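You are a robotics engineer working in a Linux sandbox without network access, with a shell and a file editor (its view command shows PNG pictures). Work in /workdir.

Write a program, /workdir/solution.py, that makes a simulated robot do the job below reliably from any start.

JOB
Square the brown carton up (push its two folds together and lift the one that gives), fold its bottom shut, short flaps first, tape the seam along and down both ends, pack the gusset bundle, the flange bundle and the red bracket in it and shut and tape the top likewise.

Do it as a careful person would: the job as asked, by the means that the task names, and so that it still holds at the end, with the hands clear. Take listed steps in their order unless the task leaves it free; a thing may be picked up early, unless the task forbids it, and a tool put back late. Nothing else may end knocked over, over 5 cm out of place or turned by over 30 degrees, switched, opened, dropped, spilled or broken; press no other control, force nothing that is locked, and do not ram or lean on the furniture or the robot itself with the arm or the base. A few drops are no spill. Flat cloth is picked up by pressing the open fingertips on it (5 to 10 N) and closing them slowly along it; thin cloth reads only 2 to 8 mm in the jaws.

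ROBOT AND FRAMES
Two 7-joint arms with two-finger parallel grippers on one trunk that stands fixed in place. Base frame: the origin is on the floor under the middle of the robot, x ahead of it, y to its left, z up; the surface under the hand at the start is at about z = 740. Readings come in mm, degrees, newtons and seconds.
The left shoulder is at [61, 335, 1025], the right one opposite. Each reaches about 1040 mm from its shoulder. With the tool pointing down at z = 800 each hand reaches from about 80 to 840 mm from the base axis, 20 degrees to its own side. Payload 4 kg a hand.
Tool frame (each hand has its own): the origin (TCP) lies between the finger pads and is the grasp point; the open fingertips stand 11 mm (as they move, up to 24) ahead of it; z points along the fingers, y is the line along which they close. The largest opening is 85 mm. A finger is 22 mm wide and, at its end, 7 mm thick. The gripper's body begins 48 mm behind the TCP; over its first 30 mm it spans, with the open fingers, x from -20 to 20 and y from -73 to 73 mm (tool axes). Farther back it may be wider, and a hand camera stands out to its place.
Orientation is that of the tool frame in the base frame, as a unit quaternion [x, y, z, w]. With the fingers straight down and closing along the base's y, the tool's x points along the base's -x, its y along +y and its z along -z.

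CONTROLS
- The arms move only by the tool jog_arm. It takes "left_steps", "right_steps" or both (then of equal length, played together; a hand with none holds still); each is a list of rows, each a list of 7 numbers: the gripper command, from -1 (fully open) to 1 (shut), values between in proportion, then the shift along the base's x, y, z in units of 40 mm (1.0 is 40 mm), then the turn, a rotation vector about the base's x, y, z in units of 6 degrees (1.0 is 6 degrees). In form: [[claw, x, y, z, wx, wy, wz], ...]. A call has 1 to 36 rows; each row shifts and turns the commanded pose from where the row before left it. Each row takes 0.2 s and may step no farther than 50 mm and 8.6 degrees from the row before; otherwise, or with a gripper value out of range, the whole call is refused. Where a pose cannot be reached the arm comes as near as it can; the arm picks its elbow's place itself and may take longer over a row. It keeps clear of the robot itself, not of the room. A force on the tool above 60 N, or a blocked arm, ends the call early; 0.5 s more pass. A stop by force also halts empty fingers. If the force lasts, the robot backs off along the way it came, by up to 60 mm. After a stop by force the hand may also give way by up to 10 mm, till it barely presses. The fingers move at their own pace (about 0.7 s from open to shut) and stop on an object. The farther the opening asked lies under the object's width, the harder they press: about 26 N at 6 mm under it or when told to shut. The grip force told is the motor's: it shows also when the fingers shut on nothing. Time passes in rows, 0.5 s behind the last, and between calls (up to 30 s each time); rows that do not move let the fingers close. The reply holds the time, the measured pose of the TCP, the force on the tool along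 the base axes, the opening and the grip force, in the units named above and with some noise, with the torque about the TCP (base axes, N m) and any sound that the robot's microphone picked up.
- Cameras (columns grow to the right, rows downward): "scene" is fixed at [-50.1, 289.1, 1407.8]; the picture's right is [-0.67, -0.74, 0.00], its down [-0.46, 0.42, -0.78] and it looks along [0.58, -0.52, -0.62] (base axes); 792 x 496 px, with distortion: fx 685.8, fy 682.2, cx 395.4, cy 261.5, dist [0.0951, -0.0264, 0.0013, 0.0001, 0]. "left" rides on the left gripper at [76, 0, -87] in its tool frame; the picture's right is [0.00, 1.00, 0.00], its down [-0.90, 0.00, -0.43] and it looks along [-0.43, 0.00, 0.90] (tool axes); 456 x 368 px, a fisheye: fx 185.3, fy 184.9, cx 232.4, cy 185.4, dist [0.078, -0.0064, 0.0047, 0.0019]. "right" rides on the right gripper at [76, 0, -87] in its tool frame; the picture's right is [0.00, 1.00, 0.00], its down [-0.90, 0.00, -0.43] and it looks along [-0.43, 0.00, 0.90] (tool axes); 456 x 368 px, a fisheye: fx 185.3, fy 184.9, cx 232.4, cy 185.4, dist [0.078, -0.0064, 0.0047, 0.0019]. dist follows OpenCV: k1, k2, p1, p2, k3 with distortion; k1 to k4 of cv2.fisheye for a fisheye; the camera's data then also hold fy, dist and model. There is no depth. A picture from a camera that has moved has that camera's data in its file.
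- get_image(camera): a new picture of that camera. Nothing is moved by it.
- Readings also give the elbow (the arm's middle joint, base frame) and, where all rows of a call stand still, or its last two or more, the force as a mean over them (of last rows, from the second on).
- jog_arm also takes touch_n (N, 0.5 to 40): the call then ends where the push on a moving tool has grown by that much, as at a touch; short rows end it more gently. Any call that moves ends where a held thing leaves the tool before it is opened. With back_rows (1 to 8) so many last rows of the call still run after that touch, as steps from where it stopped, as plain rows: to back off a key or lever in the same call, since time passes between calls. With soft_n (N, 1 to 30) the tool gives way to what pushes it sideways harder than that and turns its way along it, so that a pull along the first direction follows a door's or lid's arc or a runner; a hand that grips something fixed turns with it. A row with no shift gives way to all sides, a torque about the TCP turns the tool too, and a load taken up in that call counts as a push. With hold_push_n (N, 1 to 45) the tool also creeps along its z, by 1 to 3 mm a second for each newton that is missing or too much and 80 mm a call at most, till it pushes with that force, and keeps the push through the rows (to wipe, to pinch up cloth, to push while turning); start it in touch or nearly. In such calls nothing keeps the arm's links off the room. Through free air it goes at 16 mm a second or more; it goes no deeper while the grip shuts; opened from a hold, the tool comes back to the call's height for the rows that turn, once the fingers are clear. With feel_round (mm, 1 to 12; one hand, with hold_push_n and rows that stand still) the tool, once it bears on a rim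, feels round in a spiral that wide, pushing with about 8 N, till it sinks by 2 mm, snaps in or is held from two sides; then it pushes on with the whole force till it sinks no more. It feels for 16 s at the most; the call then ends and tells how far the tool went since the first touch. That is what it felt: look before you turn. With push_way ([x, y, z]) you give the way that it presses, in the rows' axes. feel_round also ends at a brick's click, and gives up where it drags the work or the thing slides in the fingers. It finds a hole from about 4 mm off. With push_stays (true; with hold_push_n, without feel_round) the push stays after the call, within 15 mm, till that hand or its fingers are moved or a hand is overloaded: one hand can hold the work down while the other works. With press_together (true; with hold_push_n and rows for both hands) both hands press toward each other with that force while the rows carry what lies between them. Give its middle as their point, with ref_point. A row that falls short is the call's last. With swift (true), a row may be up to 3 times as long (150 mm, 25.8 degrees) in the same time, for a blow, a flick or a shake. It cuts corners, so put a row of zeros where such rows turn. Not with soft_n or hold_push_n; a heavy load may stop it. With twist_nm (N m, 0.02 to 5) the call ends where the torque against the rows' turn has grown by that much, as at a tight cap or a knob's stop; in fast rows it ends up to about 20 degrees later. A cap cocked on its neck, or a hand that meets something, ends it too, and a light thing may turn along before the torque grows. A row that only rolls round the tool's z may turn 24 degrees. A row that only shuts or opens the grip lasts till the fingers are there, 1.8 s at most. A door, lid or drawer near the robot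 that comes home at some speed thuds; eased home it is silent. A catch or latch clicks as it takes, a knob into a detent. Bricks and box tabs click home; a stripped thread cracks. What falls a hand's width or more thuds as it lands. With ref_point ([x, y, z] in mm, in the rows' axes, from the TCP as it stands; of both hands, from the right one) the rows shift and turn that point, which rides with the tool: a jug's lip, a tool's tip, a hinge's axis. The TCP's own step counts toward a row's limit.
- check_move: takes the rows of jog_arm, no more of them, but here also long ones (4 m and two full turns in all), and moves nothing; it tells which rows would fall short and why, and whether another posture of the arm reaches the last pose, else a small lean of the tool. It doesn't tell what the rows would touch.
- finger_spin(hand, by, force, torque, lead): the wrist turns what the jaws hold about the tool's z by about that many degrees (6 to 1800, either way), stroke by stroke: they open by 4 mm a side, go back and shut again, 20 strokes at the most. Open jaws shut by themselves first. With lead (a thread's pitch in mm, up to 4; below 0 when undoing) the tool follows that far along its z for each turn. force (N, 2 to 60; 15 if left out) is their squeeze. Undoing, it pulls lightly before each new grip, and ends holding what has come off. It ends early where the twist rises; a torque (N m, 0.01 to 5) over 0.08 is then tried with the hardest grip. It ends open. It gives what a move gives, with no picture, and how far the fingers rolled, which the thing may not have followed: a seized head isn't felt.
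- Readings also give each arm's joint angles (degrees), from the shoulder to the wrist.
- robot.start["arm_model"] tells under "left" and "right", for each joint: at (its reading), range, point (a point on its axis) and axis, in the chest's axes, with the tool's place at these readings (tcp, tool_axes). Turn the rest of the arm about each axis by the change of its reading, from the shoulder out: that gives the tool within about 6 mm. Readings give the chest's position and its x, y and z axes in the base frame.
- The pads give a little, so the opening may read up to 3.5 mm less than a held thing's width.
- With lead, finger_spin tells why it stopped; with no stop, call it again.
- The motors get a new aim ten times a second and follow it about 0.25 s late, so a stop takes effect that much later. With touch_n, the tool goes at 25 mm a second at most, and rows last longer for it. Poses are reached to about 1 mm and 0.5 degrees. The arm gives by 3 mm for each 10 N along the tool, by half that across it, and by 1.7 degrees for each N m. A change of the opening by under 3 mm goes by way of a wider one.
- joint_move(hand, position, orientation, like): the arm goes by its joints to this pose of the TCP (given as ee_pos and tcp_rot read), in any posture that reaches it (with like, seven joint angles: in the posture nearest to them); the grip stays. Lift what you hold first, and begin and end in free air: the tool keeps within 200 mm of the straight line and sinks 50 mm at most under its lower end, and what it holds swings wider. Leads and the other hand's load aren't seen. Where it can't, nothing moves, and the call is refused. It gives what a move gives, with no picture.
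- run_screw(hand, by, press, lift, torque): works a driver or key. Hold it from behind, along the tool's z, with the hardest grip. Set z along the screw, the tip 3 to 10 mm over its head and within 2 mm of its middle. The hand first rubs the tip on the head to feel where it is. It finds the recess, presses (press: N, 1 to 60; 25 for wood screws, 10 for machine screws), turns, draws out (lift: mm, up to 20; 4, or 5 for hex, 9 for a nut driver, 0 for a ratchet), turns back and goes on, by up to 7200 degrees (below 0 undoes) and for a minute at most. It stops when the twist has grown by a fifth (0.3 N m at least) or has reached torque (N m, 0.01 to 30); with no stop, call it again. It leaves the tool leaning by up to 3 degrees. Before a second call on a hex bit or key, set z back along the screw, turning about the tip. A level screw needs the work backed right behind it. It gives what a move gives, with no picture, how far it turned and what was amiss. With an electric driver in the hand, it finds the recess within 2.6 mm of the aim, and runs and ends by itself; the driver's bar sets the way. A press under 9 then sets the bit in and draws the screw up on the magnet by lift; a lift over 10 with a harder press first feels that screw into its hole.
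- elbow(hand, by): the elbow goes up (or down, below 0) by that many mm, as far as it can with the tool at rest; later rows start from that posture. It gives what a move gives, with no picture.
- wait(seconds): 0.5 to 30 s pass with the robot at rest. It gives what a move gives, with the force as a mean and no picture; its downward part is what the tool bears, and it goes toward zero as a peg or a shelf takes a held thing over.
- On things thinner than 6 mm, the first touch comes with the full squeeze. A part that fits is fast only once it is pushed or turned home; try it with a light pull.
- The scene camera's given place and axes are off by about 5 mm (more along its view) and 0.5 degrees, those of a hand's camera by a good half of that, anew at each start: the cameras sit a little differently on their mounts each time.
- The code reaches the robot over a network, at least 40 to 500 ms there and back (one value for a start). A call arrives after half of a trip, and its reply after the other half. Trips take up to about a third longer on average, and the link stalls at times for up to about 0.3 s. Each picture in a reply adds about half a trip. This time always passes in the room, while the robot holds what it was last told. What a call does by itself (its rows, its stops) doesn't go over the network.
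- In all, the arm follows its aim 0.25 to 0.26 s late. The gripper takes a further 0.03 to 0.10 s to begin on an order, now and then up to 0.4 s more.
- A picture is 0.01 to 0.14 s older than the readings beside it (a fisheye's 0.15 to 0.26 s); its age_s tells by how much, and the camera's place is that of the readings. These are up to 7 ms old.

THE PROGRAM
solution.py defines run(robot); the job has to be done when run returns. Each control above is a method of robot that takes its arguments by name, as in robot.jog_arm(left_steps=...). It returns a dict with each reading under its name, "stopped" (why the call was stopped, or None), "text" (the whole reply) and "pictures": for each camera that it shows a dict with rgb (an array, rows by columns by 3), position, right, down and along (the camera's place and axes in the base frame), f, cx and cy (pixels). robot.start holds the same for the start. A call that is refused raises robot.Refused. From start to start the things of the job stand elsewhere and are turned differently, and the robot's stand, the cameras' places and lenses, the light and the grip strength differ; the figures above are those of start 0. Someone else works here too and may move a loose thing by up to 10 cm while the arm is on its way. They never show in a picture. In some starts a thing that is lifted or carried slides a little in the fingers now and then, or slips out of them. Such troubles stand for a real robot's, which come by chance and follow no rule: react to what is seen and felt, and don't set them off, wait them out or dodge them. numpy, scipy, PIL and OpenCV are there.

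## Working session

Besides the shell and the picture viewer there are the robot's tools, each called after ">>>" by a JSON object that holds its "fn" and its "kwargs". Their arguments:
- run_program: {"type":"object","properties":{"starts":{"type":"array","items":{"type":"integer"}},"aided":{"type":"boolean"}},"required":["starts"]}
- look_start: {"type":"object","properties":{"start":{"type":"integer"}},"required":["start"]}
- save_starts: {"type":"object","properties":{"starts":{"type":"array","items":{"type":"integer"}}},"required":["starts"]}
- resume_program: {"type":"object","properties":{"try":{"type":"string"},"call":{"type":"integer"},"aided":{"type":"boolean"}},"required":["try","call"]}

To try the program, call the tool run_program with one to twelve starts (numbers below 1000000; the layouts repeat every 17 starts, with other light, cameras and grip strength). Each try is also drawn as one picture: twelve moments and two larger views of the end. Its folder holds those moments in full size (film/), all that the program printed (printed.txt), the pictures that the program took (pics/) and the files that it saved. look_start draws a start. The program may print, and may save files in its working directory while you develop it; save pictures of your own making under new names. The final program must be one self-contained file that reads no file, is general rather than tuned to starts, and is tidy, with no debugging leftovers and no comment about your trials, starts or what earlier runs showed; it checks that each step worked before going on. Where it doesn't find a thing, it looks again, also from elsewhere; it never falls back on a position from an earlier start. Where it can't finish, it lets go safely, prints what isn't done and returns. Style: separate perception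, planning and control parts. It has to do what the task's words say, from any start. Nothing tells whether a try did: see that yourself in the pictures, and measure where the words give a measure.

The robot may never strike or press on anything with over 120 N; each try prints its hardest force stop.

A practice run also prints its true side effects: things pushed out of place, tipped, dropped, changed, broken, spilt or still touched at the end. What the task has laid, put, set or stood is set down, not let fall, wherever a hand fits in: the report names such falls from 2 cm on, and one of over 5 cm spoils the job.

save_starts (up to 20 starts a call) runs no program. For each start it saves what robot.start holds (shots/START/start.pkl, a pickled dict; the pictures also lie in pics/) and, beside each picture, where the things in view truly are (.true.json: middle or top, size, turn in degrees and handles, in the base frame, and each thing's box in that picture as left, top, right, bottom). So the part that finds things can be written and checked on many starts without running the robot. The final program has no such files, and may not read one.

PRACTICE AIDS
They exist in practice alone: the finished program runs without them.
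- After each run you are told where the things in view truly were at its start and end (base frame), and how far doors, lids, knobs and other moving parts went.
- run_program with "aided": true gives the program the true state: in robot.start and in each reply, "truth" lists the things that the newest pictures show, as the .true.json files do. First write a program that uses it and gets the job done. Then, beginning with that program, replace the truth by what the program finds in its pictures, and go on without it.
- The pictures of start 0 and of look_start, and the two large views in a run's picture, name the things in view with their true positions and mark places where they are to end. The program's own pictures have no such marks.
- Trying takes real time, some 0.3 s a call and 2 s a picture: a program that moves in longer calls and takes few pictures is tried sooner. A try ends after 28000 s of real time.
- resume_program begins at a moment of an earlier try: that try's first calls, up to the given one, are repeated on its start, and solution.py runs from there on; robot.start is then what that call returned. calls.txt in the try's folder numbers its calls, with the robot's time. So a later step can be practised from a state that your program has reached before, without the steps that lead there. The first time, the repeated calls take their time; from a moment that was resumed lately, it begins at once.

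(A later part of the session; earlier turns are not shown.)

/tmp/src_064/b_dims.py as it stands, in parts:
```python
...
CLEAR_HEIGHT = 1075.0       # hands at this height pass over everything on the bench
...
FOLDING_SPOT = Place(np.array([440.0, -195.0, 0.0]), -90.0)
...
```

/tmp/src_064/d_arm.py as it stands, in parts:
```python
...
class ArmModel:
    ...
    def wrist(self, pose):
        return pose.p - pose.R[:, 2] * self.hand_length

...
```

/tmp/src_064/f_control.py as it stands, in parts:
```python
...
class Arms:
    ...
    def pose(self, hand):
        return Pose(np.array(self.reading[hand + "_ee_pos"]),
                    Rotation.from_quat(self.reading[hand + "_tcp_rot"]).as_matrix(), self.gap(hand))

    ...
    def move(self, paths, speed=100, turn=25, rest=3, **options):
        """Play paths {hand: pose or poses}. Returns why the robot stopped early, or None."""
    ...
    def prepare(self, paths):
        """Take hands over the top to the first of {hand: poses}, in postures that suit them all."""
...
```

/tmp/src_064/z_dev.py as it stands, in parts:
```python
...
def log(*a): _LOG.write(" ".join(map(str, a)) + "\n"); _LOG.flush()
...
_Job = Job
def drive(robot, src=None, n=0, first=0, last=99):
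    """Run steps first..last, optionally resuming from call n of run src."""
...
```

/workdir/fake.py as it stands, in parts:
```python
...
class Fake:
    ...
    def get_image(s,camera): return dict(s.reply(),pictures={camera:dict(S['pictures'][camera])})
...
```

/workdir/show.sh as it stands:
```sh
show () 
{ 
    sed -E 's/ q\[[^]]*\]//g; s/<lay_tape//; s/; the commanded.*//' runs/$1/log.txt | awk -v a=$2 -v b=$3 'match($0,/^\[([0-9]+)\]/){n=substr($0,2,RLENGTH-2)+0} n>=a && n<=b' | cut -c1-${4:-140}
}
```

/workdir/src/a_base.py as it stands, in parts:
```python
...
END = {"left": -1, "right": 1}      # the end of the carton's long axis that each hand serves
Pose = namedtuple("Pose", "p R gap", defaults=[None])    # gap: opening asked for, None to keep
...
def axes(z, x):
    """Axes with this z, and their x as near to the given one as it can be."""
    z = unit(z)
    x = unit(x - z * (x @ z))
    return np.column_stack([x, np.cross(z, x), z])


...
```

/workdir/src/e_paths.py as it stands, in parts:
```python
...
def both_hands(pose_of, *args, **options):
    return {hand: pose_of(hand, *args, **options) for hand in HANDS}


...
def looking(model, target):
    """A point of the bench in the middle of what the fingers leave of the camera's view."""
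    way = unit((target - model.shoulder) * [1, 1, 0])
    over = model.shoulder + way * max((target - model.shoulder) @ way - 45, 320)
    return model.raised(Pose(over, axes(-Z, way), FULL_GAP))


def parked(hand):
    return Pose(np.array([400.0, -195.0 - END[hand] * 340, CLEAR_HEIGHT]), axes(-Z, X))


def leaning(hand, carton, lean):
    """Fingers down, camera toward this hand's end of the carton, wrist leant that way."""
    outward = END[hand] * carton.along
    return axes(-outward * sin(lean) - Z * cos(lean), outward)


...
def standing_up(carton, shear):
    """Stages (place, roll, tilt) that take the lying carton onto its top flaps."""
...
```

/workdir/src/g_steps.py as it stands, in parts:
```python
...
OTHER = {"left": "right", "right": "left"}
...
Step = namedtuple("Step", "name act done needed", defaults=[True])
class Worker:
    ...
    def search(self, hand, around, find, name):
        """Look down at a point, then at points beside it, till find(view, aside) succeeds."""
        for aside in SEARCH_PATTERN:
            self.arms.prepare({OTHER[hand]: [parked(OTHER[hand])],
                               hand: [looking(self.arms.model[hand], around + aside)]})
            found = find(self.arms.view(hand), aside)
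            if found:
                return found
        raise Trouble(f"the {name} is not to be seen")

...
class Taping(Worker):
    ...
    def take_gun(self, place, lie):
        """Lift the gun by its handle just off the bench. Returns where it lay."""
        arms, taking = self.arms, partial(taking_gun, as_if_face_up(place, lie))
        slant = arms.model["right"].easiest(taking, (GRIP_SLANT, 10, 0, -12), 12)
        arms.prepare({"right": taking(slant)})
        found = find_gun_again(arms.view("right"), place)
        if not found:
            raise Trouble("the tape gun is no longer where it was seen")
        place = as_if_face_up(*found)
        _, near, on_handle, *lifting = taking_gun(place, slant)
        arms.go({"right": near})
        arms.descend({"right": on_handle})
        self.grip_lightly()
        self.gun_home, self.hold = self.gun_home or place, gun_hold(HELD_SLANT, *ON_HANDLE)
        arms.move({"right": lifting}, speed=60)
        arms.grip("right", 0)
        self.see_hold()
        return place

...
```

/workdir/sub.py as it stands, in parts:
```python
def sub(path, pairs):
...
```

```bash
cd /workdir && . show.sh; show 065_start127 171 204 150; echo;  show 065_start133 14 50 190
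```

```text
[171] search<look_for_gun 466s | l [401 132 1078] F[-0.8 0.4 0.6] g55/0 | r [474 -47 1080] F[-0.4 0.6 0.5] g85/0 
[172] search<look_for_gun 467s | l [401 145 1074] F[-0.3 -0.3 0.4] g55/0 | r [484 -60 1074] F[-0.3 0.3 -0.6] g85/0 
   @173 find_gun [[0.63], [0.57, 0.55]] None  TRUE [519 -39 789] -41.0 tilt 90
[174] search<look_for_gun 470s | l [400 157 1072] F[-10.2 27.7 0.6] g52/0 | r [466 51 1071] F[10.8 -28. -0.1] g82/0 
[175] search<look_for_gun 471s | l [400 157 1072] F[-11.3 29.6 1.6] g52/0 | r [466 53 1072] F[11.2 -29. -0.8] g82/0 !! left hand out of reach, approac
[176] search<look_for_gun 472s | l [400 157 1072] F[-12. 28.9 1. ] g52/0 | r [466 53 1072] F[12.5 -29.8 -0.8] g82/0 !! left hand out of reach, approac
[177] search<look_for_gun 473s | l [399 158 1072] F[-0.7 2.8 0.8] g54/0 | r [467 53 1071] F[0.5 -3.6 0.7] g85/0 !! stopped in row 1 (left hand): the a
PRINT Trying to put back: the left hand cannot get to where it is needed.
PRINT Not yet done: put back.
[178] search<look_for_gun 475s | l [401 145 1075] F[-0.8 -1.1 -0.9] g54/0 | r [484 -61 1075] F[-0.4 0.4 0.6] g85/0 
   @179 find_gun [[0.65], [0.54, 0.54]] None  TRUE [519 -39 789] -41.0 tilt 90
[180] search<look_for_gun 478s | l [401 155 1072] F[-9.3 25.6 0.1] g53/0 | r [469 50 1074] F[8.2 -26.5 0. ] g82/0 
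[181] search<look_for_gun 479s | l [400 156 1072] F[-9.9 28.1 0.7] g53/0 | r [469 51 1074] F[9.8 -27.4 -1.5] g82/0 !! left hand out of reach, approach
[182] search<look_for_gun 480s | l [400 156 1072] F[-10.2 27.4 1.6] g53/0 | r [469 51 1075] F[10.2 -27.4 -0.9] g82/0 !! left hand out of reach, approa
[183] search<look_for_gun 480s | l [400 156 1072] F[-9.3 27.6 0.1] g53/0 | r [469 51 1075] F[10.6 -27.8 0. ] g82/0 !! left hand out of reach, approach
PRINT Trying to put back: the left hand cannot get to where it is needed.
[184] search<look_for_gun 482s | l [402 135 1078] F[-0.9 0.9 0. ] g55/0 | r [474 -49 1076] F[0.3 -0.3 -0.3] g85/0 
[185] search<look_for_gun 484s | l [400 146 1075] F[0.1 0.3 -0.4] g55/0 | r [485 -62 1075] F[0.3 -0.4 -0.6] g85/0 
   @186 find_gun [[0.63], [0.55, 0.5]] None  TRUE [519 -39 789] -41.0 tilt 90
[187] search<look_for_gun 487s | l [399 156 1073] F[-7.7 24.4 0.7] g53/0 | r [467 51 1072] F[8.3 -24. 0.9] g83/0 
[188] search<look_for_gun 488s | l [399 156 1073] F[0.3 1. 0.2] g54/0 | r [467 51 1072] F[0.4 -2.5 0.4] g85/0 !! stopped in row 1 (left hand): the arm
[189] search<look_for_gun 489s | l [400 154 1073] F[-9. 24.4 1.3] g53/0 | r [469 50 1073] F[9.3 -24.9 -2.5] g83/0 
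[190] search<look_for_gun 490s | l [400 155 1073] F[-9.9 27.5 1.7] g53/0 | r [468 51 1073] F[10.5 -27.1 -1.2] g82/0 !! left hand out of reach, approac
PRINT Trying to put back: the left hand cannot get to where it is needed.
PRINT Not yet done: put back.
[191] search<look_for_gun 492s | l [400 134 1078] F[0. 0.2 0. ] g55/0 | r [474 -49 1075] F[-0.9 -0.1 -0.3] g85/0 
[192] search<look_for_gun 494s | l [400 146 1073] F[-0.6 0.1 0. ] g55/0 | r [482 -60 1075] F[-0.5 -0.3 -0.7] g85/0 
   @193 find_gun [[0.66], [0.55, 0.51]] None  TRUE [519 -39 789] -41.0 tilt 90
[194] search<look_for_gun 497s | l [400 156 1071] F[-7.7 23.3 0.3] g53/0 | r [467 50 1073] F[7.8 -22.7 -0.6] g83/0 
[195] search<look_for_gun 498s | l [400 156 1071] F[-0.8 1.7 -0.5] g54/0 | r [468 50 1073] F[1.4 -1.9 0.4] g85/0 !! stopped in row 1 (left hand): the 
[196] search<look_for_gun 499s | l [398 154 1072] F[-8.7 25.4 0.5] g53/0 | r [468 50 1074] F[9.2 -25.6 0.4] g82/0 
[197] search<look_for_gun 500s | l [398 154 1072] F[-11.3 27.4 0.6] g53/0 | r [468 51 1074] F[10.5 -27. -0.7] g82/0 !! left hand out of reach, approac
PRINT Trying to put back: the left hand cannot get to where it is needed.
[198] search<look_for_gun 502s | l [401 134 1078] F[0.8 -0.2 0.3] g55/0 | r [472 -49 1076] F[0. 0.7 0.6] g86/0 
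[199] search<look_for_gun 503s | l [401 145 1075] F[0.1 -0.1 -0.4] g55/0 | r [483 -61 1074] F[0.2 0.3 -0.3] g86/0 
   @200 find_gun [[0.64], [0.57, 0.53]] None  TRUE [519 -39 789] -41.0 tilt 90
[201] search<look_for_gun 507s | l [400 155 1073] F[-8.5 24. -0.3] g52/0 | r [468 50 1074] F[9.7 -23.6 0.2] g82/0 
[202] search<look_for_gun 508s | l [399 157 1072] F[-11.3 28.9 -0.1] g52/0 | r [467 52 1074] F[10.8 -28.4 0. ] g82/0 !! left hand out of reach, approa
[203] search<look_for_gun 508s | l [399 157 1072] F[-1. 1.4 -0.7] g55/0 | r [467 52 1075] F[0.5 -2.1 -0.1] g85/0 !! stopped in row 1 (left hand): the 
[204] search<look_for_gun 510s | l [398 155 1074] F[-9.6 23. -1.3] g52/0 | r [469 51 1075] F[9.1 -22.3 0.7] g82/0 
PRINT Trying to put back: the left hand cannot get to where it is needed.
PRINT Not yet done: put back.
   @@ stuck {'centre': [519.0, -39.0, 789.0], 'yaw': -41.0, 'tilt': 90, 'handles': [[449.0, 23.0, 772.0]]}
PRINT The carton is packed, shut and taped.

[14] square 49s | r [530 -277 925] F[1.2 0.4 0.2] g30/0 
[15] square 51s | l [482 -96 864] F[0.2 0.6 -0.1] g30/0 | r [530 -278 984] F[-0.6 0.5 0. ] g30/0 
[16] search<look_for_carton 53s | l [481 -93 1077] F[0. 0.2 -0.1] g30/0 | r [529 -278 1074] F[-0.3 0.6 -0.7] g30/0 
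[17] search<look_for_carton 58s | l [402 144 1074] F[0.1 0.2 0.4] g30/0 | r [484 -279 1074] F[0.9 1.1 0.3] g85/0 
   @18 carton [[0.92]] [ 529 -271  740] -75.2 [79  0  0  0]  ERR [-3  2  0] -0.2 [81  0  0]
=== step 1 stand it bottom up from call 18
[19] reach_carton<carry joint_move 65s | l [491 -126 1075] F[-0.1 -0.2 -0.2] g30/0 
[20] reach_carton<carry 68s | l [491 -126 1075] F[0.5 -1.1 0.4] g55/0 | r [568 -439 1073] F[-0.3 0.4 0.6] g55/0 
[21] reach_carton<carry 70s | l [492 -126 942] F[0.6 0.2 0.6] g55/0 | r [575 -443 941] F[0.3 -1.1 0.1] g55/0 
   @23 carton [[0.96]] [ 527 -271  740] -75.1 [79  0  0  0]  ERR [-3  0  0] -0.1 [81  0  0]
[24] reach_carton<carry 74s | l [489 -126 942] F[-0.3 -0.3 -0.3] g55/0 | r [572 -443 941] F[-0.6 -0.2 1. ] g55/0 
[25] clamp<carry 79s | l [491 -132 827] F[-0.2 0.7 0.3] g55/0 | r [570 -437 824] F[-0.4 -0.2 0.6] g55/0 
[26] clamp<carry 82s | l [498 -156 826] F[-3.6 10.9 0.5] g56/2 | r [565 -416 826] F[3.9 -10.4 -0.5] g56/2 
[27] carry<stand_up 89s | l [441 -67 885] F[-0.2 2. 1.5] g56/0 | r [441 -321 884] F[0.4 -3.4 0.1] g55/1 
[28] carry<stand_up 92s | l [440 -67 862] F[-1.4 4.1 2.3] g59/2 | r [440 -322 861] F[-0.2 -3.5 0. ] g55/1 !! stopped in row 10 (left hand): the force on the tool changed by as much as was as
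[29] let_go<carry 94s | l [440 -43 863] F[-0.4 -1. 1.1] g55/0 | r [440 -346 860] F[0.4 0.1 -0.2] g55/0 
[30] let_go<carry 96s | l [438 -23 994] F[-0.9 -0.2 0. ] g55/0 | r [441 -367 990] F[-0.4 -0.4 0.2] g55/0 
[31] search<look_for_carton 97s | l [439 -23 1076] F[0.3 0.2 0.2] g55/0 | r [441 -365 1077] F[0.6 -0.3 0. ] g55/0 
[32] search<look_for_carton joint_move 104s | r [398 -211 1075] F[-0.5 0.2 0.2] g55/0 
[33] search<look_for_carton 112s | l [400 143 1075] F[0.3 0. 0.1] g55/0 | r [398 -211 1075] F[0.1 0.1 0.9] g85/0 
[34] search<look_for_carton 113s | l [400 143 1075] F[-0.3 0. -0.3] g55/0 | r [398 -211 1075] F[-0.4 -0.3 0.1] g85/0 
   @35 carton [[0.91, 0.54]] [ 445 -161  740] -83.9 [74  0  0  0]  ERR [2 2 0] 0.1 [74  0  0]
PRINT Not yet done: stand it bottom up.
=== step 1 stand it bottom up from call 35
[36] reach_carton<carry joint_move 120s | l [431 -18 1075] F[-0.5 1.5 -1.4] g55/0 
[37] reach_carton<carry 124s | l [431 -18 1075] F[0.1 1.1 0. ] g55/0 | r [464 -345 1075] F[-1.2 -0.6 0.4] g55/0 
[38] reach_carton<carry 126s | l [430 -19 941] F[0. 0.2 0. ] g55/0 | r [465 -344 942] F[0.4 -0.5 0.6] g55/0 
   @40 carton [[0.96]] [ 442 -156  740] -84.0 [73  0  0  0]  ERR [-3 -1  0] 0.0 [74  0  0]
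[41] reach_carton<carry 129s | l [427 -16 941] F[0.2 -0.2 -0.7] g55/0 | r [463 -342 941] F[0.1 -0.1 -0.2] g55/0 
[42] clamp<carry 135s | l [428 -23 826] F[0.2 -1. -0.5] g55/0 | r [461 -335 826] F[-0.1 -0.4 -0.5] g55/0 
[43] clamp<carry 137s | l [431 -46 826] F[-0.3 13. 2.6] g56/2 | r [462 -313 824] F[1.4 -12.9 -0.5] g56/2 
[44] carry<stand_up 144s | l [443 -63 884] F[-0.4 11.1 0.1] g56/4 | r [442 -329 884] F[0.7 -11.6 -1.5] g56/3 
[45] carry<stand_up 147s | l [442 -62 864] F[-1. 2.8 1.4] g54/0 | r [442 -329 864] F[0.4 -2.5 1.4] g54/0 !! stopped in row 9 (right hand): the force on the tool changed by as much as was ask
[46] let_go<carry 149s | l [442 -38 865] F[-0.9 0. 0.3] g54/0 | r [442 -353 864] F[1.1 -0.1 -0.6] g54/0 
[47] let_go<carry 150s | l [440 -22 995] F[-0.2 0.3 0.1] g54/0 | r [443 -372 995] F[-0.7 -0.1 0.6] g54/0 
[48] let_go<carry 152s | l [443 -16 994] F[-0.9 -0.5 0. ] g54/0 | r [443 -372 995] F[-0.4 -0.4 -0.4] g54/0 
[49] search<look_for_carton 153s | l [443 -14 1074] F[0.1 0.8 -0.1] g54/0 | r [442 -374 1076] F[0. -0.2 0.6] g54/0 
[50] search<look_for_carton joint_move 159s | l [400 145 1075] F[0. 0. 0.5] g54/0 
```

View /workdir/runs/065_start127/film.png

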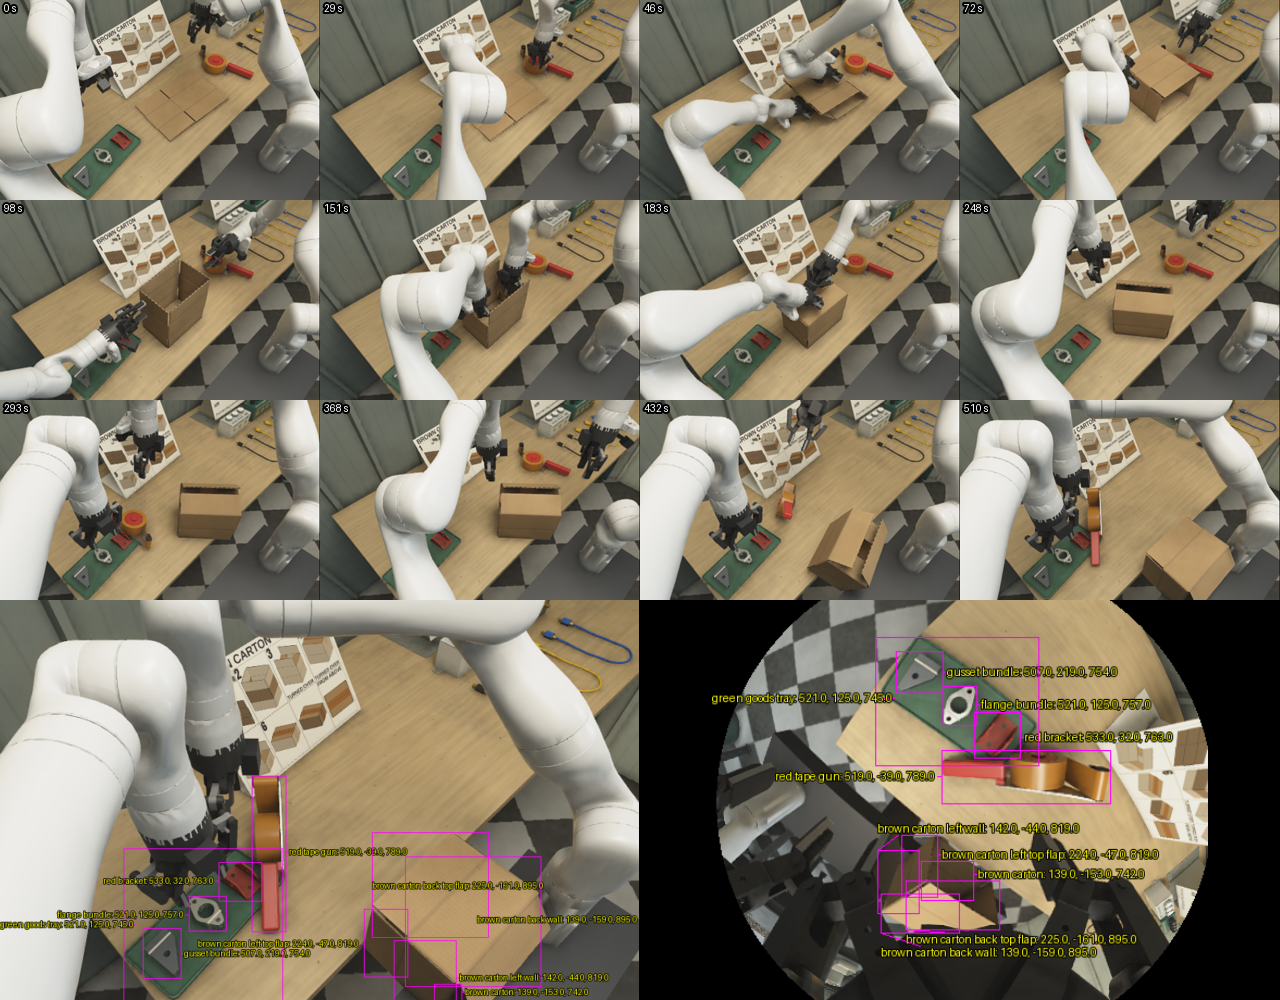

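```bash
cd /workdir && python3 - <<'E'
from sub import sub
sub('src/e_paths.py',[
(('def parked(hand):','def leaning'),'''def parked(hand, other):
    """A hand on its own side, well clear of where the other hand's wrist is to be."""
    aside = max(-END[hand] * y for y in (FOLDING_SPOT.origin[1], other[1])) + 340
    return Pose(np.array([400.0, -END[hand] * aside, CLEAR_HEIGHT]), axes(-Z, X))


'''),
])
sub('src/g_steps.py',[
('''            self.arms.prepare({OTHER[hand]: [parked(OTHER[hand])],
                               hand: [looking(self.arms.model[hand], around + aside)]})
''','''            pose = looking(self.arms.model[hand], around + aside)
            self.arms.prepare({OTHER[hand]: [parked(OTHER[hand], pose.p)], hand: [pose]})
'''),
('''        arms.prepare({"right": taking(slant)})
''','''        arms.prepare({"left": [parked("left", arms.model["right"].wrist(taking(slant)[0]))]})
        arms.prepare({"right": taking(slant)})
'''),
])
E
cp t.py /tmp/t_065.py; head -40 runs/065_start133/calls.txt | tail -18 | cut -c1-100
cat > t2.py <<'E'
def probe(job):
    arms = job.arms
    def clamps(stage, half): return both_hands(clamp_from_side, stage[0], half, *stage[1:])
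    first, *others = standing_up(job.carton, job.shape.shear)
    def show(label):
        r = arms.robot.get_image(camera='scene'); T = arms.robot.fresh
        log('   @@', label, {k: (T[k]['centre'], T[k].get('yaw'), T[k].get('tilt'), T[k].get('now')) for k in ('brown carton', 'left wall', 'right wall', 'back wall') if k in T}, arms.reading['left_torque'], arms.reading['right_torque'])
    show('start')
    for stage in others[:-1]:
        arms.move(clamps(stage, 105), turn=28); show(str(stage[1:]))
def run(robot):
    _Job.steps = lambda self: [Step('probe', lambda: probe(self), lambda: True)]
    drive(robot, '065_start133', 26)
E
./build.sh t2.py
```

```text
23 70.6 s get_image
24 73.5 s jog_arm
25 79.4 s jog_arm
26 82.2 s jog_arm
27 89.3 s jog_arm
28 92.0 s jog_arm
29 94.0 s jog_arm
30 95.9 s jog_arm
31 97.1 s jog_arm
32 104.0 s joint_move
33 111.9 s jog_arm
34 113.2 s jog_arm
35 113.3 s get_image
36 120.2 s joint_move
37 123.8 s jog_arm
38 125.8 s jog_arm
39 126.0 s get_image
40 126.3 s get_image
```

>>> {"fn": "resume_program", "kwargs": {"try": "065_start133", "call": 26, "aided": true}}

```text
start 133: the program crashed; ended at 83 s after 1 calls; force stops 0; side effects: pc carton right is still touched; pc carton left is still touched; picture: runs/066_start133/film.png
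truly, at the start (base frame, mm): brown carton middle [488.0, -124.0, 742.0], turned -75.0 degrees; gusset bundle middle [370.0, 203.0, 754.0], turned -87.0 degrees; brown carton inside top [448.0, -135.0, 818.0], turned -75.0 degrees; flange bundle middle [465.0, 207.0, 757.0], turned -87.0 degrees; red bracket middle [560.0, 211.0, 763.0], turned -87.0 degrees; green goods tray middle [465.0, 207.0, 745.0], turned -87.0 degrees; brown carton back wall middle [527.0, -269.0, 751.0], turned to 178.0 degrees (shut 90.0, open 0.0); brown carton back bottom flap middle [444.0, -291.0, 751.0], turned to 0.0 degrees (shut 90.0, open 0.0); brown carton back top flap middle [610.0, -246.0, 751.0], turned to 0.0 degrees (shut 90.0, open 0.0); brown carton left wall middle [479.0, -90.0, 748.0], turned to 2.0 degrees (shut 90.0, open 0.0); brown carton front bottom flap middle [405.0, -146.0, 742.0], turned to 0.0 degrees (shut 90.0, open 0.0); brown carton left bottom flap middle [400.0, -111.0, 748.0], turned to 0.0 degrees (shut 90.0, open 0.0); brown carton front top flap middle [572.0, -101.0, 742.0], turned to 0.0 degrees (shut 90.0, open 0.0); brown carton left top flap middle [559.0, -69.0, 748.0], turned to 0.0 degrees (shut 90.0, open 0.0); red tape gun middle [482.0, -471.0, 769.0], turned -6.0 degrees; carton leaflet middle [836.0, -70.0, 873.0], turned -83.0 degrees
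truly, at the end (base frame, mm): brown carton middle [528.0, -269.0, 743.0], turned -76.0 degrees; gusset bundle middle [370.0, 203.0, 754.0], turned -87.0 degrees; brown carton inside top [487.0, -279.0, 820.0], turned -76.0 degrees; flange bundle middle [465.0, 207.0, 757.0], turned -87.0 degrees; red bracket middle [560.0, 211.0, 763.0], turned -87.0 degrees; brown carton left wall middle [504.0, -177.0, 817.0], turned to 76.9 degrees (shut 90.0, open 0.0); brown carton right wall middle [560.0, -393.0, 819.0], turned to 76.9 degrees (shut 90.0, open 0.0); brown carton left bottom flap middle [424.0, -198.0, 817.0], turned to -0.0 degrees (shut 90.0, open 0.0); brown carton right bottom flap middle [480.0, -414.0, 819.0], turned to -0.0 degrees (shut 90.0, open 0.0); brown carton left top flap middle [584.0, -156.0, 817.0], turned to -0.0 degrees (shut 90.0, open 0.0); brown carton right top flap middle [640.0, -373.0, 819.0], turned to -0.0 degrees (shut 90.0, open 0.0); red tape gun middle [480.0, -481.0, 769.0], turned -7.0 degrees; brown carton back wall middle [536.0, -301.0, 893.0], turned to 103.1 degrees (shut 90.0, open 0.0); brown carton back bottom flap middle [453.0, -322.0, 893.0], turned to -0.0 degrees (shut 90.0, open 0.0); brown carton back top flap middle [620.0, -279.0, 893.0], turned to -0.0 degrees (shut 90.0, open 0.0); brown carton front bottom flap middle [444.0, -291.0, 743.0], turned to 0.1 degrees (shut 90.0, open 0.0)
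truly, parts that move: brown carton back wall turns from 90 (shut) to 0 (open) degrees: 178 at the start, 45 to 178 on the way, 103.1 at the end; brown carton back bottom flap turns from 90 (shut) to 0 (open) degrees: 0 at the start, 0 to 0 on the way, -0 at the end; brown carton back top flap turns from 90 (shut) to 0 (open) degrees: 0 at the start, 0 to 0 on the way, -0 at the end; brown carton left wall turns from 90 (shut) to 0 (open) degrees: 2 at the start, 2 to 135 on the way, 76.9 at the end; brown carton front bottom flap turns from 90 (shut) to 0 (open) degrees: 0 at the start, 0 to 0.1 on the way, 0.1 at the end; brown carton left bottom flap turns from 90 (shut) to 0 (open) degrees: 0 at the start, 0 to 0 on the way, -0 at the end; brown carton front top flap turns from 90 (shut) to 0 (open) degrees: 0 at the start, 0 to 0.1 on the way, 0.1 at the end; brown carton left top flap turns from 90 (shut) to 0 (open) degrees: 0 at the start, 0 to 0 on the way, -0 at the end
Traceback (most recent call last):
  File "solution.py", line 2055, in run
    drive(robot, '065_start133', 26)
    ~~~~~^^^^^^^^^^^^^^^^^^^^^^^^^^^
  File "solution.py", line 2039, in drive
    try: _run(spy)
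         ~~~~^^^^^
  File "solution.py", line 1923, in run
    if any(earlier.needed for earlier in undone) or not job.perform(step):
                                                        ~~~~~~~~~~~^^^^^^
  File "solution.py", line 1912, in perform
    self.attempt(step, step.act)
    ~~~~~~~~~~~~^^^^^^^^^^^^^^^^
  File "solution.py", line 1904, in attempt
    return part()
  File "solution.py", line 2033, in go
    log(f'=== step {i} {step.name} from call {spy.n}'); step.act()
                                                        ~~~~~~~~^^
  File "solution.py", line 2054, in <lambda>
    _Job.steps = lambda self: [Step('probe', lambda: probe(self), lambda: True)]
                                                     ~~~~~^^^^^^
  File "solution.py", line 2050, in probe
    show('start')
    ~~~~^^^^^^^^^
  File "solution.py", line 2048, in show
    r = arms.robot.get_image(camera='scene'); T = arms.robot.fresh
  File "solution.py", line 1967, in call
    pickle.dump(dict(pic=pic, camera=h, tag='<'.join(names), truth=s.fresh, hand=tuple(j.arms.pose(h)), error=j.arms.mount_error[h],
                                                                                       ~~~~~~~~~~~^^^
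  File "solution.py", line 1161, in pose
    return Pose(np.array(self.reading[hand + "_ee_pos"]),
                         ~~~~~~~~~~~~^^^^^^^^^^^^^^^^^^
KeyError: 'scene_ee_pos'
```

```bash
cd /workdir && ls && wc -l src/*.py && cat build.sh && cat fakeall.sh && cat t.py | head -80
```

```text
__pycache__
build.sh
cam.py
crop.py
dev.py
ds.py
fake.py
fakeall.sh
kin.py
lay.py
lg.sh
lgs.sh
mont.py
off.py
pics
pv.py
runs
shots
show.sh
sm.sh
solution.py
src
st.py
start0
sub.py
sweep.py
t.py
t2.py
tp.py
v
  122 src/a_base.py
   67 src/b_dims.py
  470 src/c_see.py
  142 src/d_arm.py
  338 src/e_paths.py
  217 src/f_control.py
  573 src/g_steps.py
  113 src/z_dev.py
 2042 total
#!/bin/bash
# build.sh [test file]: final program without an argument, else with the dev tail and the test
cd /workdir
cat src/[a-y]_*.py > solution.py
if [ -n "$1" ]; then cat src/z_dev.py "$1" >> solution.py; fi
python3 -m py_compile solution.py
#!/bin/bash
cd /workdir; L=${@:-0 1 2 3 4 5 6 7 8 9 10 11 12 13 14 15 16}
for n in $L; do echo $n; done | xargs -P2 -I{} sh -c 'python3 fake.py {} > /tmp/fk{}.txt 2>&1'; for n in $L; do echo "#$n $(tail -3 /tmp/fk$n.txt | cut -c1-32 | tr '\n' ' ')"; head -n -3 /tmp/fk$n.txt | cut -c1-190 | grep -v "packed, shut" | tail -6; done
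START = int(os.getcwd().split('start')[-1]) if 'start' in os.getcwd() else 0
def gun_truth(job, label):
    g = job.arms.robot.T.get('red tape gun'); log('   @@', label, g and {k: g[k] for k in ('centre', 'yaw', 'tilt', 'handles') if k in g})
def drop_on(job, path, k):
    arms = job.arms
    rows = arms.rows({'right': path}, 150, 30, 3)[0]['right']; i = int(k * (len(rows) - 3))
    rows = rows[:i] + [[0.1] + r[1:] for r in rows[i:i + 3]]
    for f in range(0, len(rows), 36): arms.note(arms.robot.jog_arm(right_steps=rows[f:f + 36]))
    arms.take_aim_from_readings('right'); arms.grip('right', 0); arms.emptied_over['right'] = np.array([*arms.pose('right').p[:2], BENCH])
def gun_drops(job, plan):
    arms = job.arms
    for phase, k in plan:
        if arms.robot.n > 270: return
        def act():
            job.slide_to(TAPING_SPOT); place = job.take_gun(*job.look_for_gun())
            H = lambda rolls: [hand_for_roll(job.carton, r, job.hold) for r in rolls]
            low = way_to_carton(place, job.carton, job.hold)
            if phase == 'to': drop_on(job, low + H(TO_SEAM), k)
            else:
                arms.play({'right': low + H(FROM_SEAM[::-1])}, speed=150, turn=30)
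                drop_on(job, H(FROM_SEAM[1:]) + low[::-1], k)
            job.withdraw(); job.put_gun_down(); return True
        log(f'=== drop {phase} {k} from call {arms.robot.n}')
        job.attempt(Step('drop', 0, 0), act); arms.robot.T.pop('red tape gun', None)
        arms.rise(*HANDS); job.attempt(Step('look', 0, 0), lambda: (job.look_for_gun(), arms.robot.get_image(camera='right'))); gun_truth(job, f'landed {phase} {k}')
        globals()['ATTEMPTS'] = 3
        if not job.perform(Step('put back', job.return_gun, job.gun_is_back)): gun_truth(job, 'stuck'); return
        job.look_for_carton(job.shape)
GUN = {126: [('to', 1), ('to', .75), ('to', .97)], 127: [('to', 1), ('to', .8), ('back', .62)],
       128: [('to', .97), ('to', .66), ('to', 1)], 129: [('to', .95), ('back', .66), ('to', .78)],
       130: [('to', .77), ('to', 1), ('to', .68)], 131: [('to', .68), ('to', 1), ('to', .83)],
       132: [('to', .74), ('to', .98), ('back', .6)], 133: [('back', .66), ('to', 1), ('to', .72)],
       134: [('to', 1), ('to', .7), ('to', .92)], 135: [('to', .8), ('to', 1), ('back', .7)]}
def run(robot):
    if START in GUN:
        old = _Job.steps
        def steps(self): return old(self)[:4] + [Step('drops', lambda: gun_drops(self, GUN[START]), lambda: True)]
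        _Job.steps = steps
    drive(robot)
```

```bash
cd /workdir && ./build.sh t.py && time ./fakeall.sh 0 3
```

```text
#0 19 The carton is packed, shut and t cpu 12 
[138] put_gun_down<tape 387s | r [360 -454 878] q[-56 12 -41 140 48 15 -55] !! right J4 limit
[350] put_gun_down<tape 893s | r [360 -454 878] q[-56 12 -41 140 48 15 -55] !! right J4 limit
[365] 925s | l [509 -107 1075] F[0. 0. 20.] g85/0 q[25 44 -4
#3 16 The carton is packed, shut and t cpu 13 
[13] square 38s | l [378 -128 765] q[-1 72 -53 109 -23 1 -74] | r [354 -268 877] q[24 45 -27 105 40 87 -174] !! right J7 limit
[14] square 40s | r [351 -283 925] q[21 38 -28 106 38 91 -169] !! right J7 limit
[363] 906s | l [509 -107 1075] F[0. 0. 20.] g85/0 q[32 41 -2
real	0m13.764s
user	0m24.866s
sys	0m0.263s
```

```bash
cd /workdir && cat src/a_base.py src/b_dims.py src/d_arm.py
```

```text
"""Erect a flat carton, tape its bottom, pack three goods in it, then shut and tape its top.

Parts: geometry helpers and dimensions, perception (pictures to poses), planning (poses to
hand paths and arm postures), control (paths to robot calls) and the steps of the job.
Lengths are in mm, angles in degrees, forces in N; poses are in the robot's base frame.
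"""
from collections import namedtuple
from functools import cached_property, partial
from itertools import product

import cv2
import numpy as np
from scipy import ndimage
from scipy.spatial.transform import Rotation

# =============================================================================================
# Geometry
# =============================================================================================
X, Y, Z = np.eye(3)
HANDS = ("left", "right")
END = {"left": -1, "right": 1}      # the end of the carton's long axis that each hand serves

Pose = namedtuple("Pose", "p R gap", defaults=[None])    # gap: opening asked for, None to keep


class Trouble(Exception):
    """A step of the job did not work."""


def sin(deg):
    return np.sin(np.radians(deg))


def cos(deg):
    return np.cos(np.radians(deg))


def unit(v):
    return np.asarray(v, float) / np.linalg.norm(v)


def heading(deg):
    return np.array([cos(deg), sin(deg), 0.0])


def heading_of(v):
    return np.degrees(np.arctan2(v[1], v[0]))


def nearest_turn(angle, to, period=360):
    """The angle, changed by whole periods to lie as near to `to` as it can."""
    return to + (angle - to + period / 2) % period - period / 2


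def rot(axis, deg):
    x, y, z = axis
    k = np.array([[0, -z, y], [z, 0, -x], [-y, x, 0]])
    return np.eye(3) + sin(deg) * k + (1 - cos(deg)) * k @ k


def turn_between(r0, r1):
    """Rotation vector in degrees that takes the axes r0 to r1."""
    return Rotation.from_matrix(r1 @ r0.T).as_rotvec(degrees=True)


def axes(z, x):
    """Axes with this z, and their x as near to the given one as it can be."""
    z = unit(z)
    x = unit(x - z * (x @ z))
    return np.column_stack([x, np.cross(z, x), z])


def placed(point, R, local, gap=None):
    """Hand pose that puts the tool-frame point `local` at `point`."""
    return Pose(point - R @ np.asarray(local, float), R, gap)


def shifted(pose, by):
    return pose._replace(p=pose.p + by)


def between(a, b, k):
    turn = Rotation.from_rotvec(k * turn_between(a.R, b.R), degrees=True).as_matrix()
    return Pose(a.p + k * (b.p - a.p), turn @ a.R, b.gap)


class Place(namedtuple("Place", "origin yaw")):
    """Where a thing stands: a point of it and the heading of its long axis."""

    @property
    def along(self):
        return heading(self.yaw)

    @property
    def across(self):
        return heading(self.yaw + 90)

    @property
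    def R(self):
        return rot(Z, self.yaw)

    def at(self, along=0.0, across=0.0, up=0.0):
        return self.origin + self.R @ [along, across, up]

    def local(self, point):
        return (point - self.origin) @ self.R

    def moved(self, along=0.0, across=0.0, up=0.0):
        return Place(self.at(along, across, up), self.yaw)

    def turned(self, by):
        return Place(self.origin, self.yaw + by)

    def agrees(self, other, mm, deg):
        return (np.linalg.norm(self.origin - other.origin) < mm
                and abs(nearest_turn(self.yaw - other.yaw, 0)) < deg)


def at_height(place, z):
    return Place(np.array([place.origin[0], place.origin[1], z]), place.yaw)


# =============================================================================================
# Dimensions
# =============================================================================================
BENCH = 740.0
CLEAR_HEIGHT = 1075.0       # hands at this height pass over everything on the bench
GUN_FLIGHT_HEIGHT = 1135.0  # and so does the gun that hangs from a hand at this height
SKIM_HEIGHT = BENCH + 52    # with its roller at this height, the gun just clears the bench
CARRY_HEIGHT = 990.0        # a good held at this height passes over the upright carton
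FINGER_HALF = 11.0          # half the width of a finger
FULL_GAP = 85.0

# The carton, between the middles of its boards. Its long axis points to the right hand's end.
# While it lies on a wall, its Place is on the bench under that wall's middle; once it stands,
# its Place is the middle of its body.
LENGTH, WIDTH, BOARD, FLAP, SLOT = 220.0, 150.0, 4.0, 76.0, 6.0
HALF_LENGTH, HALF_WIDTH = 114.0, 79.0               # to the outer faces
SHORT_HINGE, LONG_HINGE, TOP, FLOOR = 44.0, 48.0, 50.0, -42.0   # heights over the middle
# Its three stances, each named by the height of its Place.
LYING, INVERTED, UPRIGHT = BENCH, BENCH + LONG_HINGE + FLAP, BENCH + TOP

# shear: the angle between neighbouring walls; short, long: how far the flaps are folded in,
# those of the top once it is upright and before that those of the bottom; shut: they lie flat.
Shape = namedtuple("Shape", "stance shear short long shut", defaults=[90.0, 0.0, 0.0, False])
FLAT = Shape(LYING, 2.0)
ON_ITS_SIDE = (*(Shape(LYING, shear) for shear in (80, 66, 50, 25)), FLAT)
SQUARE_ENOUGH = 68.0
SHORT_REST, LONG_REST = 90.0, 53.0      # where flaps stay once their creases are set

# Where both arms reach well: to fold, pack and turn over, and to run the gun along the seam.
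FOLDING_SPOT = Place(np.array([440.0, -195.0, 0.0]), -90.0)
TAPING_SPOT = Place(np.array([425.0, -222.0, 0.0]), -141.0)
TAPING_SWIVEL = 55.0        # with the right elbow out this far, the gun keeps clear of the arm
# Where the search for the gun and for the goods begins.
GUN_SIDE, GOODS_SIDE = np.array([470.0, -550.0, BENCH]), np.array([500.0, 130.0, BENCH])

# The tape gun in its own frame: x along the handle to the roller, z up while it lies.
GUN_HEIGHT = 29.0
ROLLER, ROLLER_RADIUS = np.array([141.5, -50.5, 0.0]), 12.0
GUN_TIP = np.array([152.0, -50.0, -GUN_HEIGHT])
HANDLE_Y, HANDLE_END = -17.5, -130.0
ROLL_MIDDLE, ROLL_RADIUS = (37.3, 9.8), 54.3
ON_HANDLE = (-48.0, 4.0)    # x and z of where the fingers take it
# The hand's lean from upright as it takes the handle, and toward the gun once that has drooped.
GRIP_SLANT, HELD_SLANT = 20.0, 49.0

# grip_along, grip_up: where the fingertips take it; slot: its place along the carton.
Good = namedtuple("Good", "name colour grip_along grip_up slot symmetric")
GOODS = (Good("gusset bundle", "grey", -25.0, 5.0, 56.0, False),
         Good("flange bundle", "grey", 0.0, 5.0, -52.0, True),
         Good("red bracket", "red", 0.0, 12.0, 2.0, True))
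TRAY_TOP = BENCH + 5


def shut(stance):
    return Shape(stance, 90.0, 90.0, 90.0, True)


def gun_hold(slant, along, up):
    """A hold: the hand's pose in the gun's frame, its fingers either side of the handle."""
    R = axes([sin(slant), 0, -cos(slant)], np.array([cos(slant), 0, sin(slant)]))
    return Pose(np.array([along, HANDLE_Y, up]), R)


def slant_of(hold):
    return np.degrees(np.arctan2(hold.R[0, 2], -hold.R[2, 2]))


# =============================================================================================
# Planning: arm postures
# =============================================================================================
class ArmModel:
    """Kinematics of one arm. It foresees the postures that the arm takes along a path."""

    def __init__(self, start, hand):
        model = start["arm_model"][hand]
        chest, origin = np.array(start["chest axes"]).T, np.array(start["chest position"])
        self.outward = -END[hand]
        self.zero = np.array(model["at"])
        self.low, self.high = np.array(model["range"]).T
        self.points = np.array(model["point"]) @ chest.T + origin
        self.axes = np.array([unit(chest @ axis) for axis in model["axis"]])
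        self.tool = Pose(chest @ model["tcp"] + origin, chest @ np.array(model["tool_axes"]).T)
        self.straight, points, joint_axes = self.forward(np.zeros(7))
        self.shoulder = points[1]
        self.upper, self.fore = np.diff(points[[1, 3, 5], 2])
        self.hand_length = self.straight.p[2] - points[5, 2]
        self.signs = np.sign([axis @ (Y if i % 2 else Z) for i, axis in enumerate(joint_axes)])

    def forward(self, q):
        """Tool pose, and a point on and the axis of each joint."""
        R, shift, points, joint_axes = np.eye(3), np.zeros(3), [], []
        for point, axis, angle in zip(self.points, self.axes, q - self.zero):
            points.append(R @ point + shift)
            joint_axes.append(R @ axis)
            R = R @ rot(axis, angle)
            shift = points[-1] - R @ point
        tool = Pose(R @ self.tool.p + shift, R @ self.tool.R)
        return tool, np.array(points), np.array(joint_axes)

    def wrist(self, pose):
        return pose.p - pose.R[:, 2] * self.hand_length

    def stretch(self, pose):
        return np.linalg.norm(self.wrist(pose) - self.shoulder)

    def elbow_circle(self, wrist):
        """Unit vectors from the shoulder: to the wrist, square to that upward, and outward."""
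        line = unit(wrist - self.shoulder)
        up = unit(Z - line * line[2])
        return line, up, self.outward * np.cross(up, line)

    def posture(self, pose, swivel):
        """Joint angles for a pose, with the elbow swung outward by `swivel`."""
        wrist, reach = self.wrist(pose), self.stretch(pose)
        line, up, out = self.elbow_circle(wrist)
        ahead = (self.upper ** 2 - self.fore ** 2 + reach ** 2) / (2 * reach)
        aside = np.sqrt(max(self.upper ** 2 - ahead ** 2, 1.0))
        upper = unit(line * ahead + aside * (cos(swivel) * up + sin(swivel) * out))
        fore = unit(wrist - self.shoulder - upper * self.upper)
        hinge = self.signs[3] * unit(np.cross(upper, fore))
        bend = np.degrees(np.arccos(upper @ fore))
        frames = [np.column_stack([np.cross(hinge, v), hinge, v]) for v in (upper, fore)]

        def euler(R, sign):
            a, b, c = Rotation.from_matrix(R).as_euler("ZYZ", degrees=True)
            return [a, b, c] if sign > 0 else [a + 180, -b, c + 180]

        q = [*euler(frames[0], self.signs[1]), self.signs[3] * bend,
             *euler(frames[1].T @ pose.R @ self.straight.R.T, self.signs[5])]
        return self.follow(nearest_turn(np.array(q) * self.signs, 0), pose)[0]

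    def follow(self, q, pose):
        """The least joint motion that reaches a nearby pose; also the joints' points."""
        for _ in range(3):
            tool, points, joint_axes = self.forward(q)
            error = np.r_[(pose.p - tool.p) / 300, np.radians(turn_between(tool.R, pose.R))]
            if np.linalg.norm(error) < 2e-3:
                break
            J = np.vstack([np.cross(joint_axes, tool.p - points).T / 300, joint_axes.T])
            q = q + np.degrees(J.T @ np.linalg.solve(J @ J.T + 1e-4 * np.eye(6), error))
        return q, points

    def ease(self, q, path):
        """The least room, in degrees, to joint limits and to awkward elbows along a path."""
        room, before = np.inf, path[0]
        for goal in path:
            count = max(np.linalg.norm(goal.p - before.p) / 35,
                        np.linalg.norm(turn_between(before.R, goal.R)) / 8)
            for k in np.linspace(0, 1, int(count) + 2)[1:]:
                pose = between(before, goal, k)
                q, points = self.follow(q, pose)
                _, up, out = self.elbow_circle(points[5])
                elbow = points[3] - self.shoulder
                swivel = np.degrees(np.arctan2(elbow @ out, elbow @ up))
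                limits = np.minimum(q - self.low, self.high - q) * [.5, 1, .3, 1.5, .3, 1, .5]
                room = min(room, limits.min(), (swivel + 40) / 2, (95 - swivel) / 2,
                           np.hypot(q[1], 4) if abs(q[1]) < 15 else np.inf,
                           (self.upper + self.fore - 3 - self.stretch(pose)) / 2)
                if room < -10:
                    return room
            before = goal
        return room

    def best_posture(self, path):
        """The posture at the path's first pose that leaves most room along it, and that room."""
        postures = [self.posture(path[0], swivel) for swivel in (20, 35, 5, 50, -10, 65)]
        room, q = max(((self.ease(q, path), q) for q in postures), key=lambda way: min(way[0], 25))
        return q, room

    def easiest(self, path_of, choices, enough):
        """The first choice whose path leaves enough room, or else the one that leaves most."""
        rooms = []
        for choice in choices:
            rooms.append(self.best_posture(path_of(choice))[1])
            if rooms[-1] >= enough:
                break
        return choices[np.argmax(rooms)]

    def raised(self, pose, height=CLEAR_HEIGHT):
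        """The pose at a clear height, drawn toward the shoulder till the arm is not stretched."""
        pose = shifted(pose, Z * max(0.0, height - pose.p[2]))
        for _ in range(40):
            if self.stretch(pose) > 685:
                pose = shifted(pose, 10 * unit((self.shoulder - self.wrist(pose)) * [1, 1, 0]))
        return pose

    def flight(self, q, start, goal):
        """Free-air path. The hand twists the long way round where the short way has no room."""
        def split(R):
            axis = np.cross(-Z, R[:, 2])
            size = np.linalg.norm(axis)
            swing = Rotation.from_rotvec(axis / max(size, 1e-9) * np.arctan2(size, -R[2, 2]))
            return swing.as_rotvec(degrees=True), heading_of(swing.inv().apply(R[:, 0]))

        def path(twist):
            count = int(max(abs(twist), np.linalg.norm(swing1 - swing0)) / 16)
            return [Pose(start.p + k * (goal.p - start.p),
                         Rotation.from_rotvec(swing0 + k * (swing1 - swing0), True).as_matrix()
                         @ axes(-Z, heading(twist0 + k * twist)), goal.gap)
                    for k in np.linspace(0, 1, count + 2)[1:]]

        (swing0, twist0), (swing1, twist1) = split(start.R), split(goal.R)
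        short = nearest_turn(twist1 - twist0, 0)
        if abs(short) < 45:
            return path(short)
        ways = [path(short), path(short - 360 * np.sign(short))]
        return max(ways, key=lambda way: min(self.ease(q, [start] + way), 8))
```

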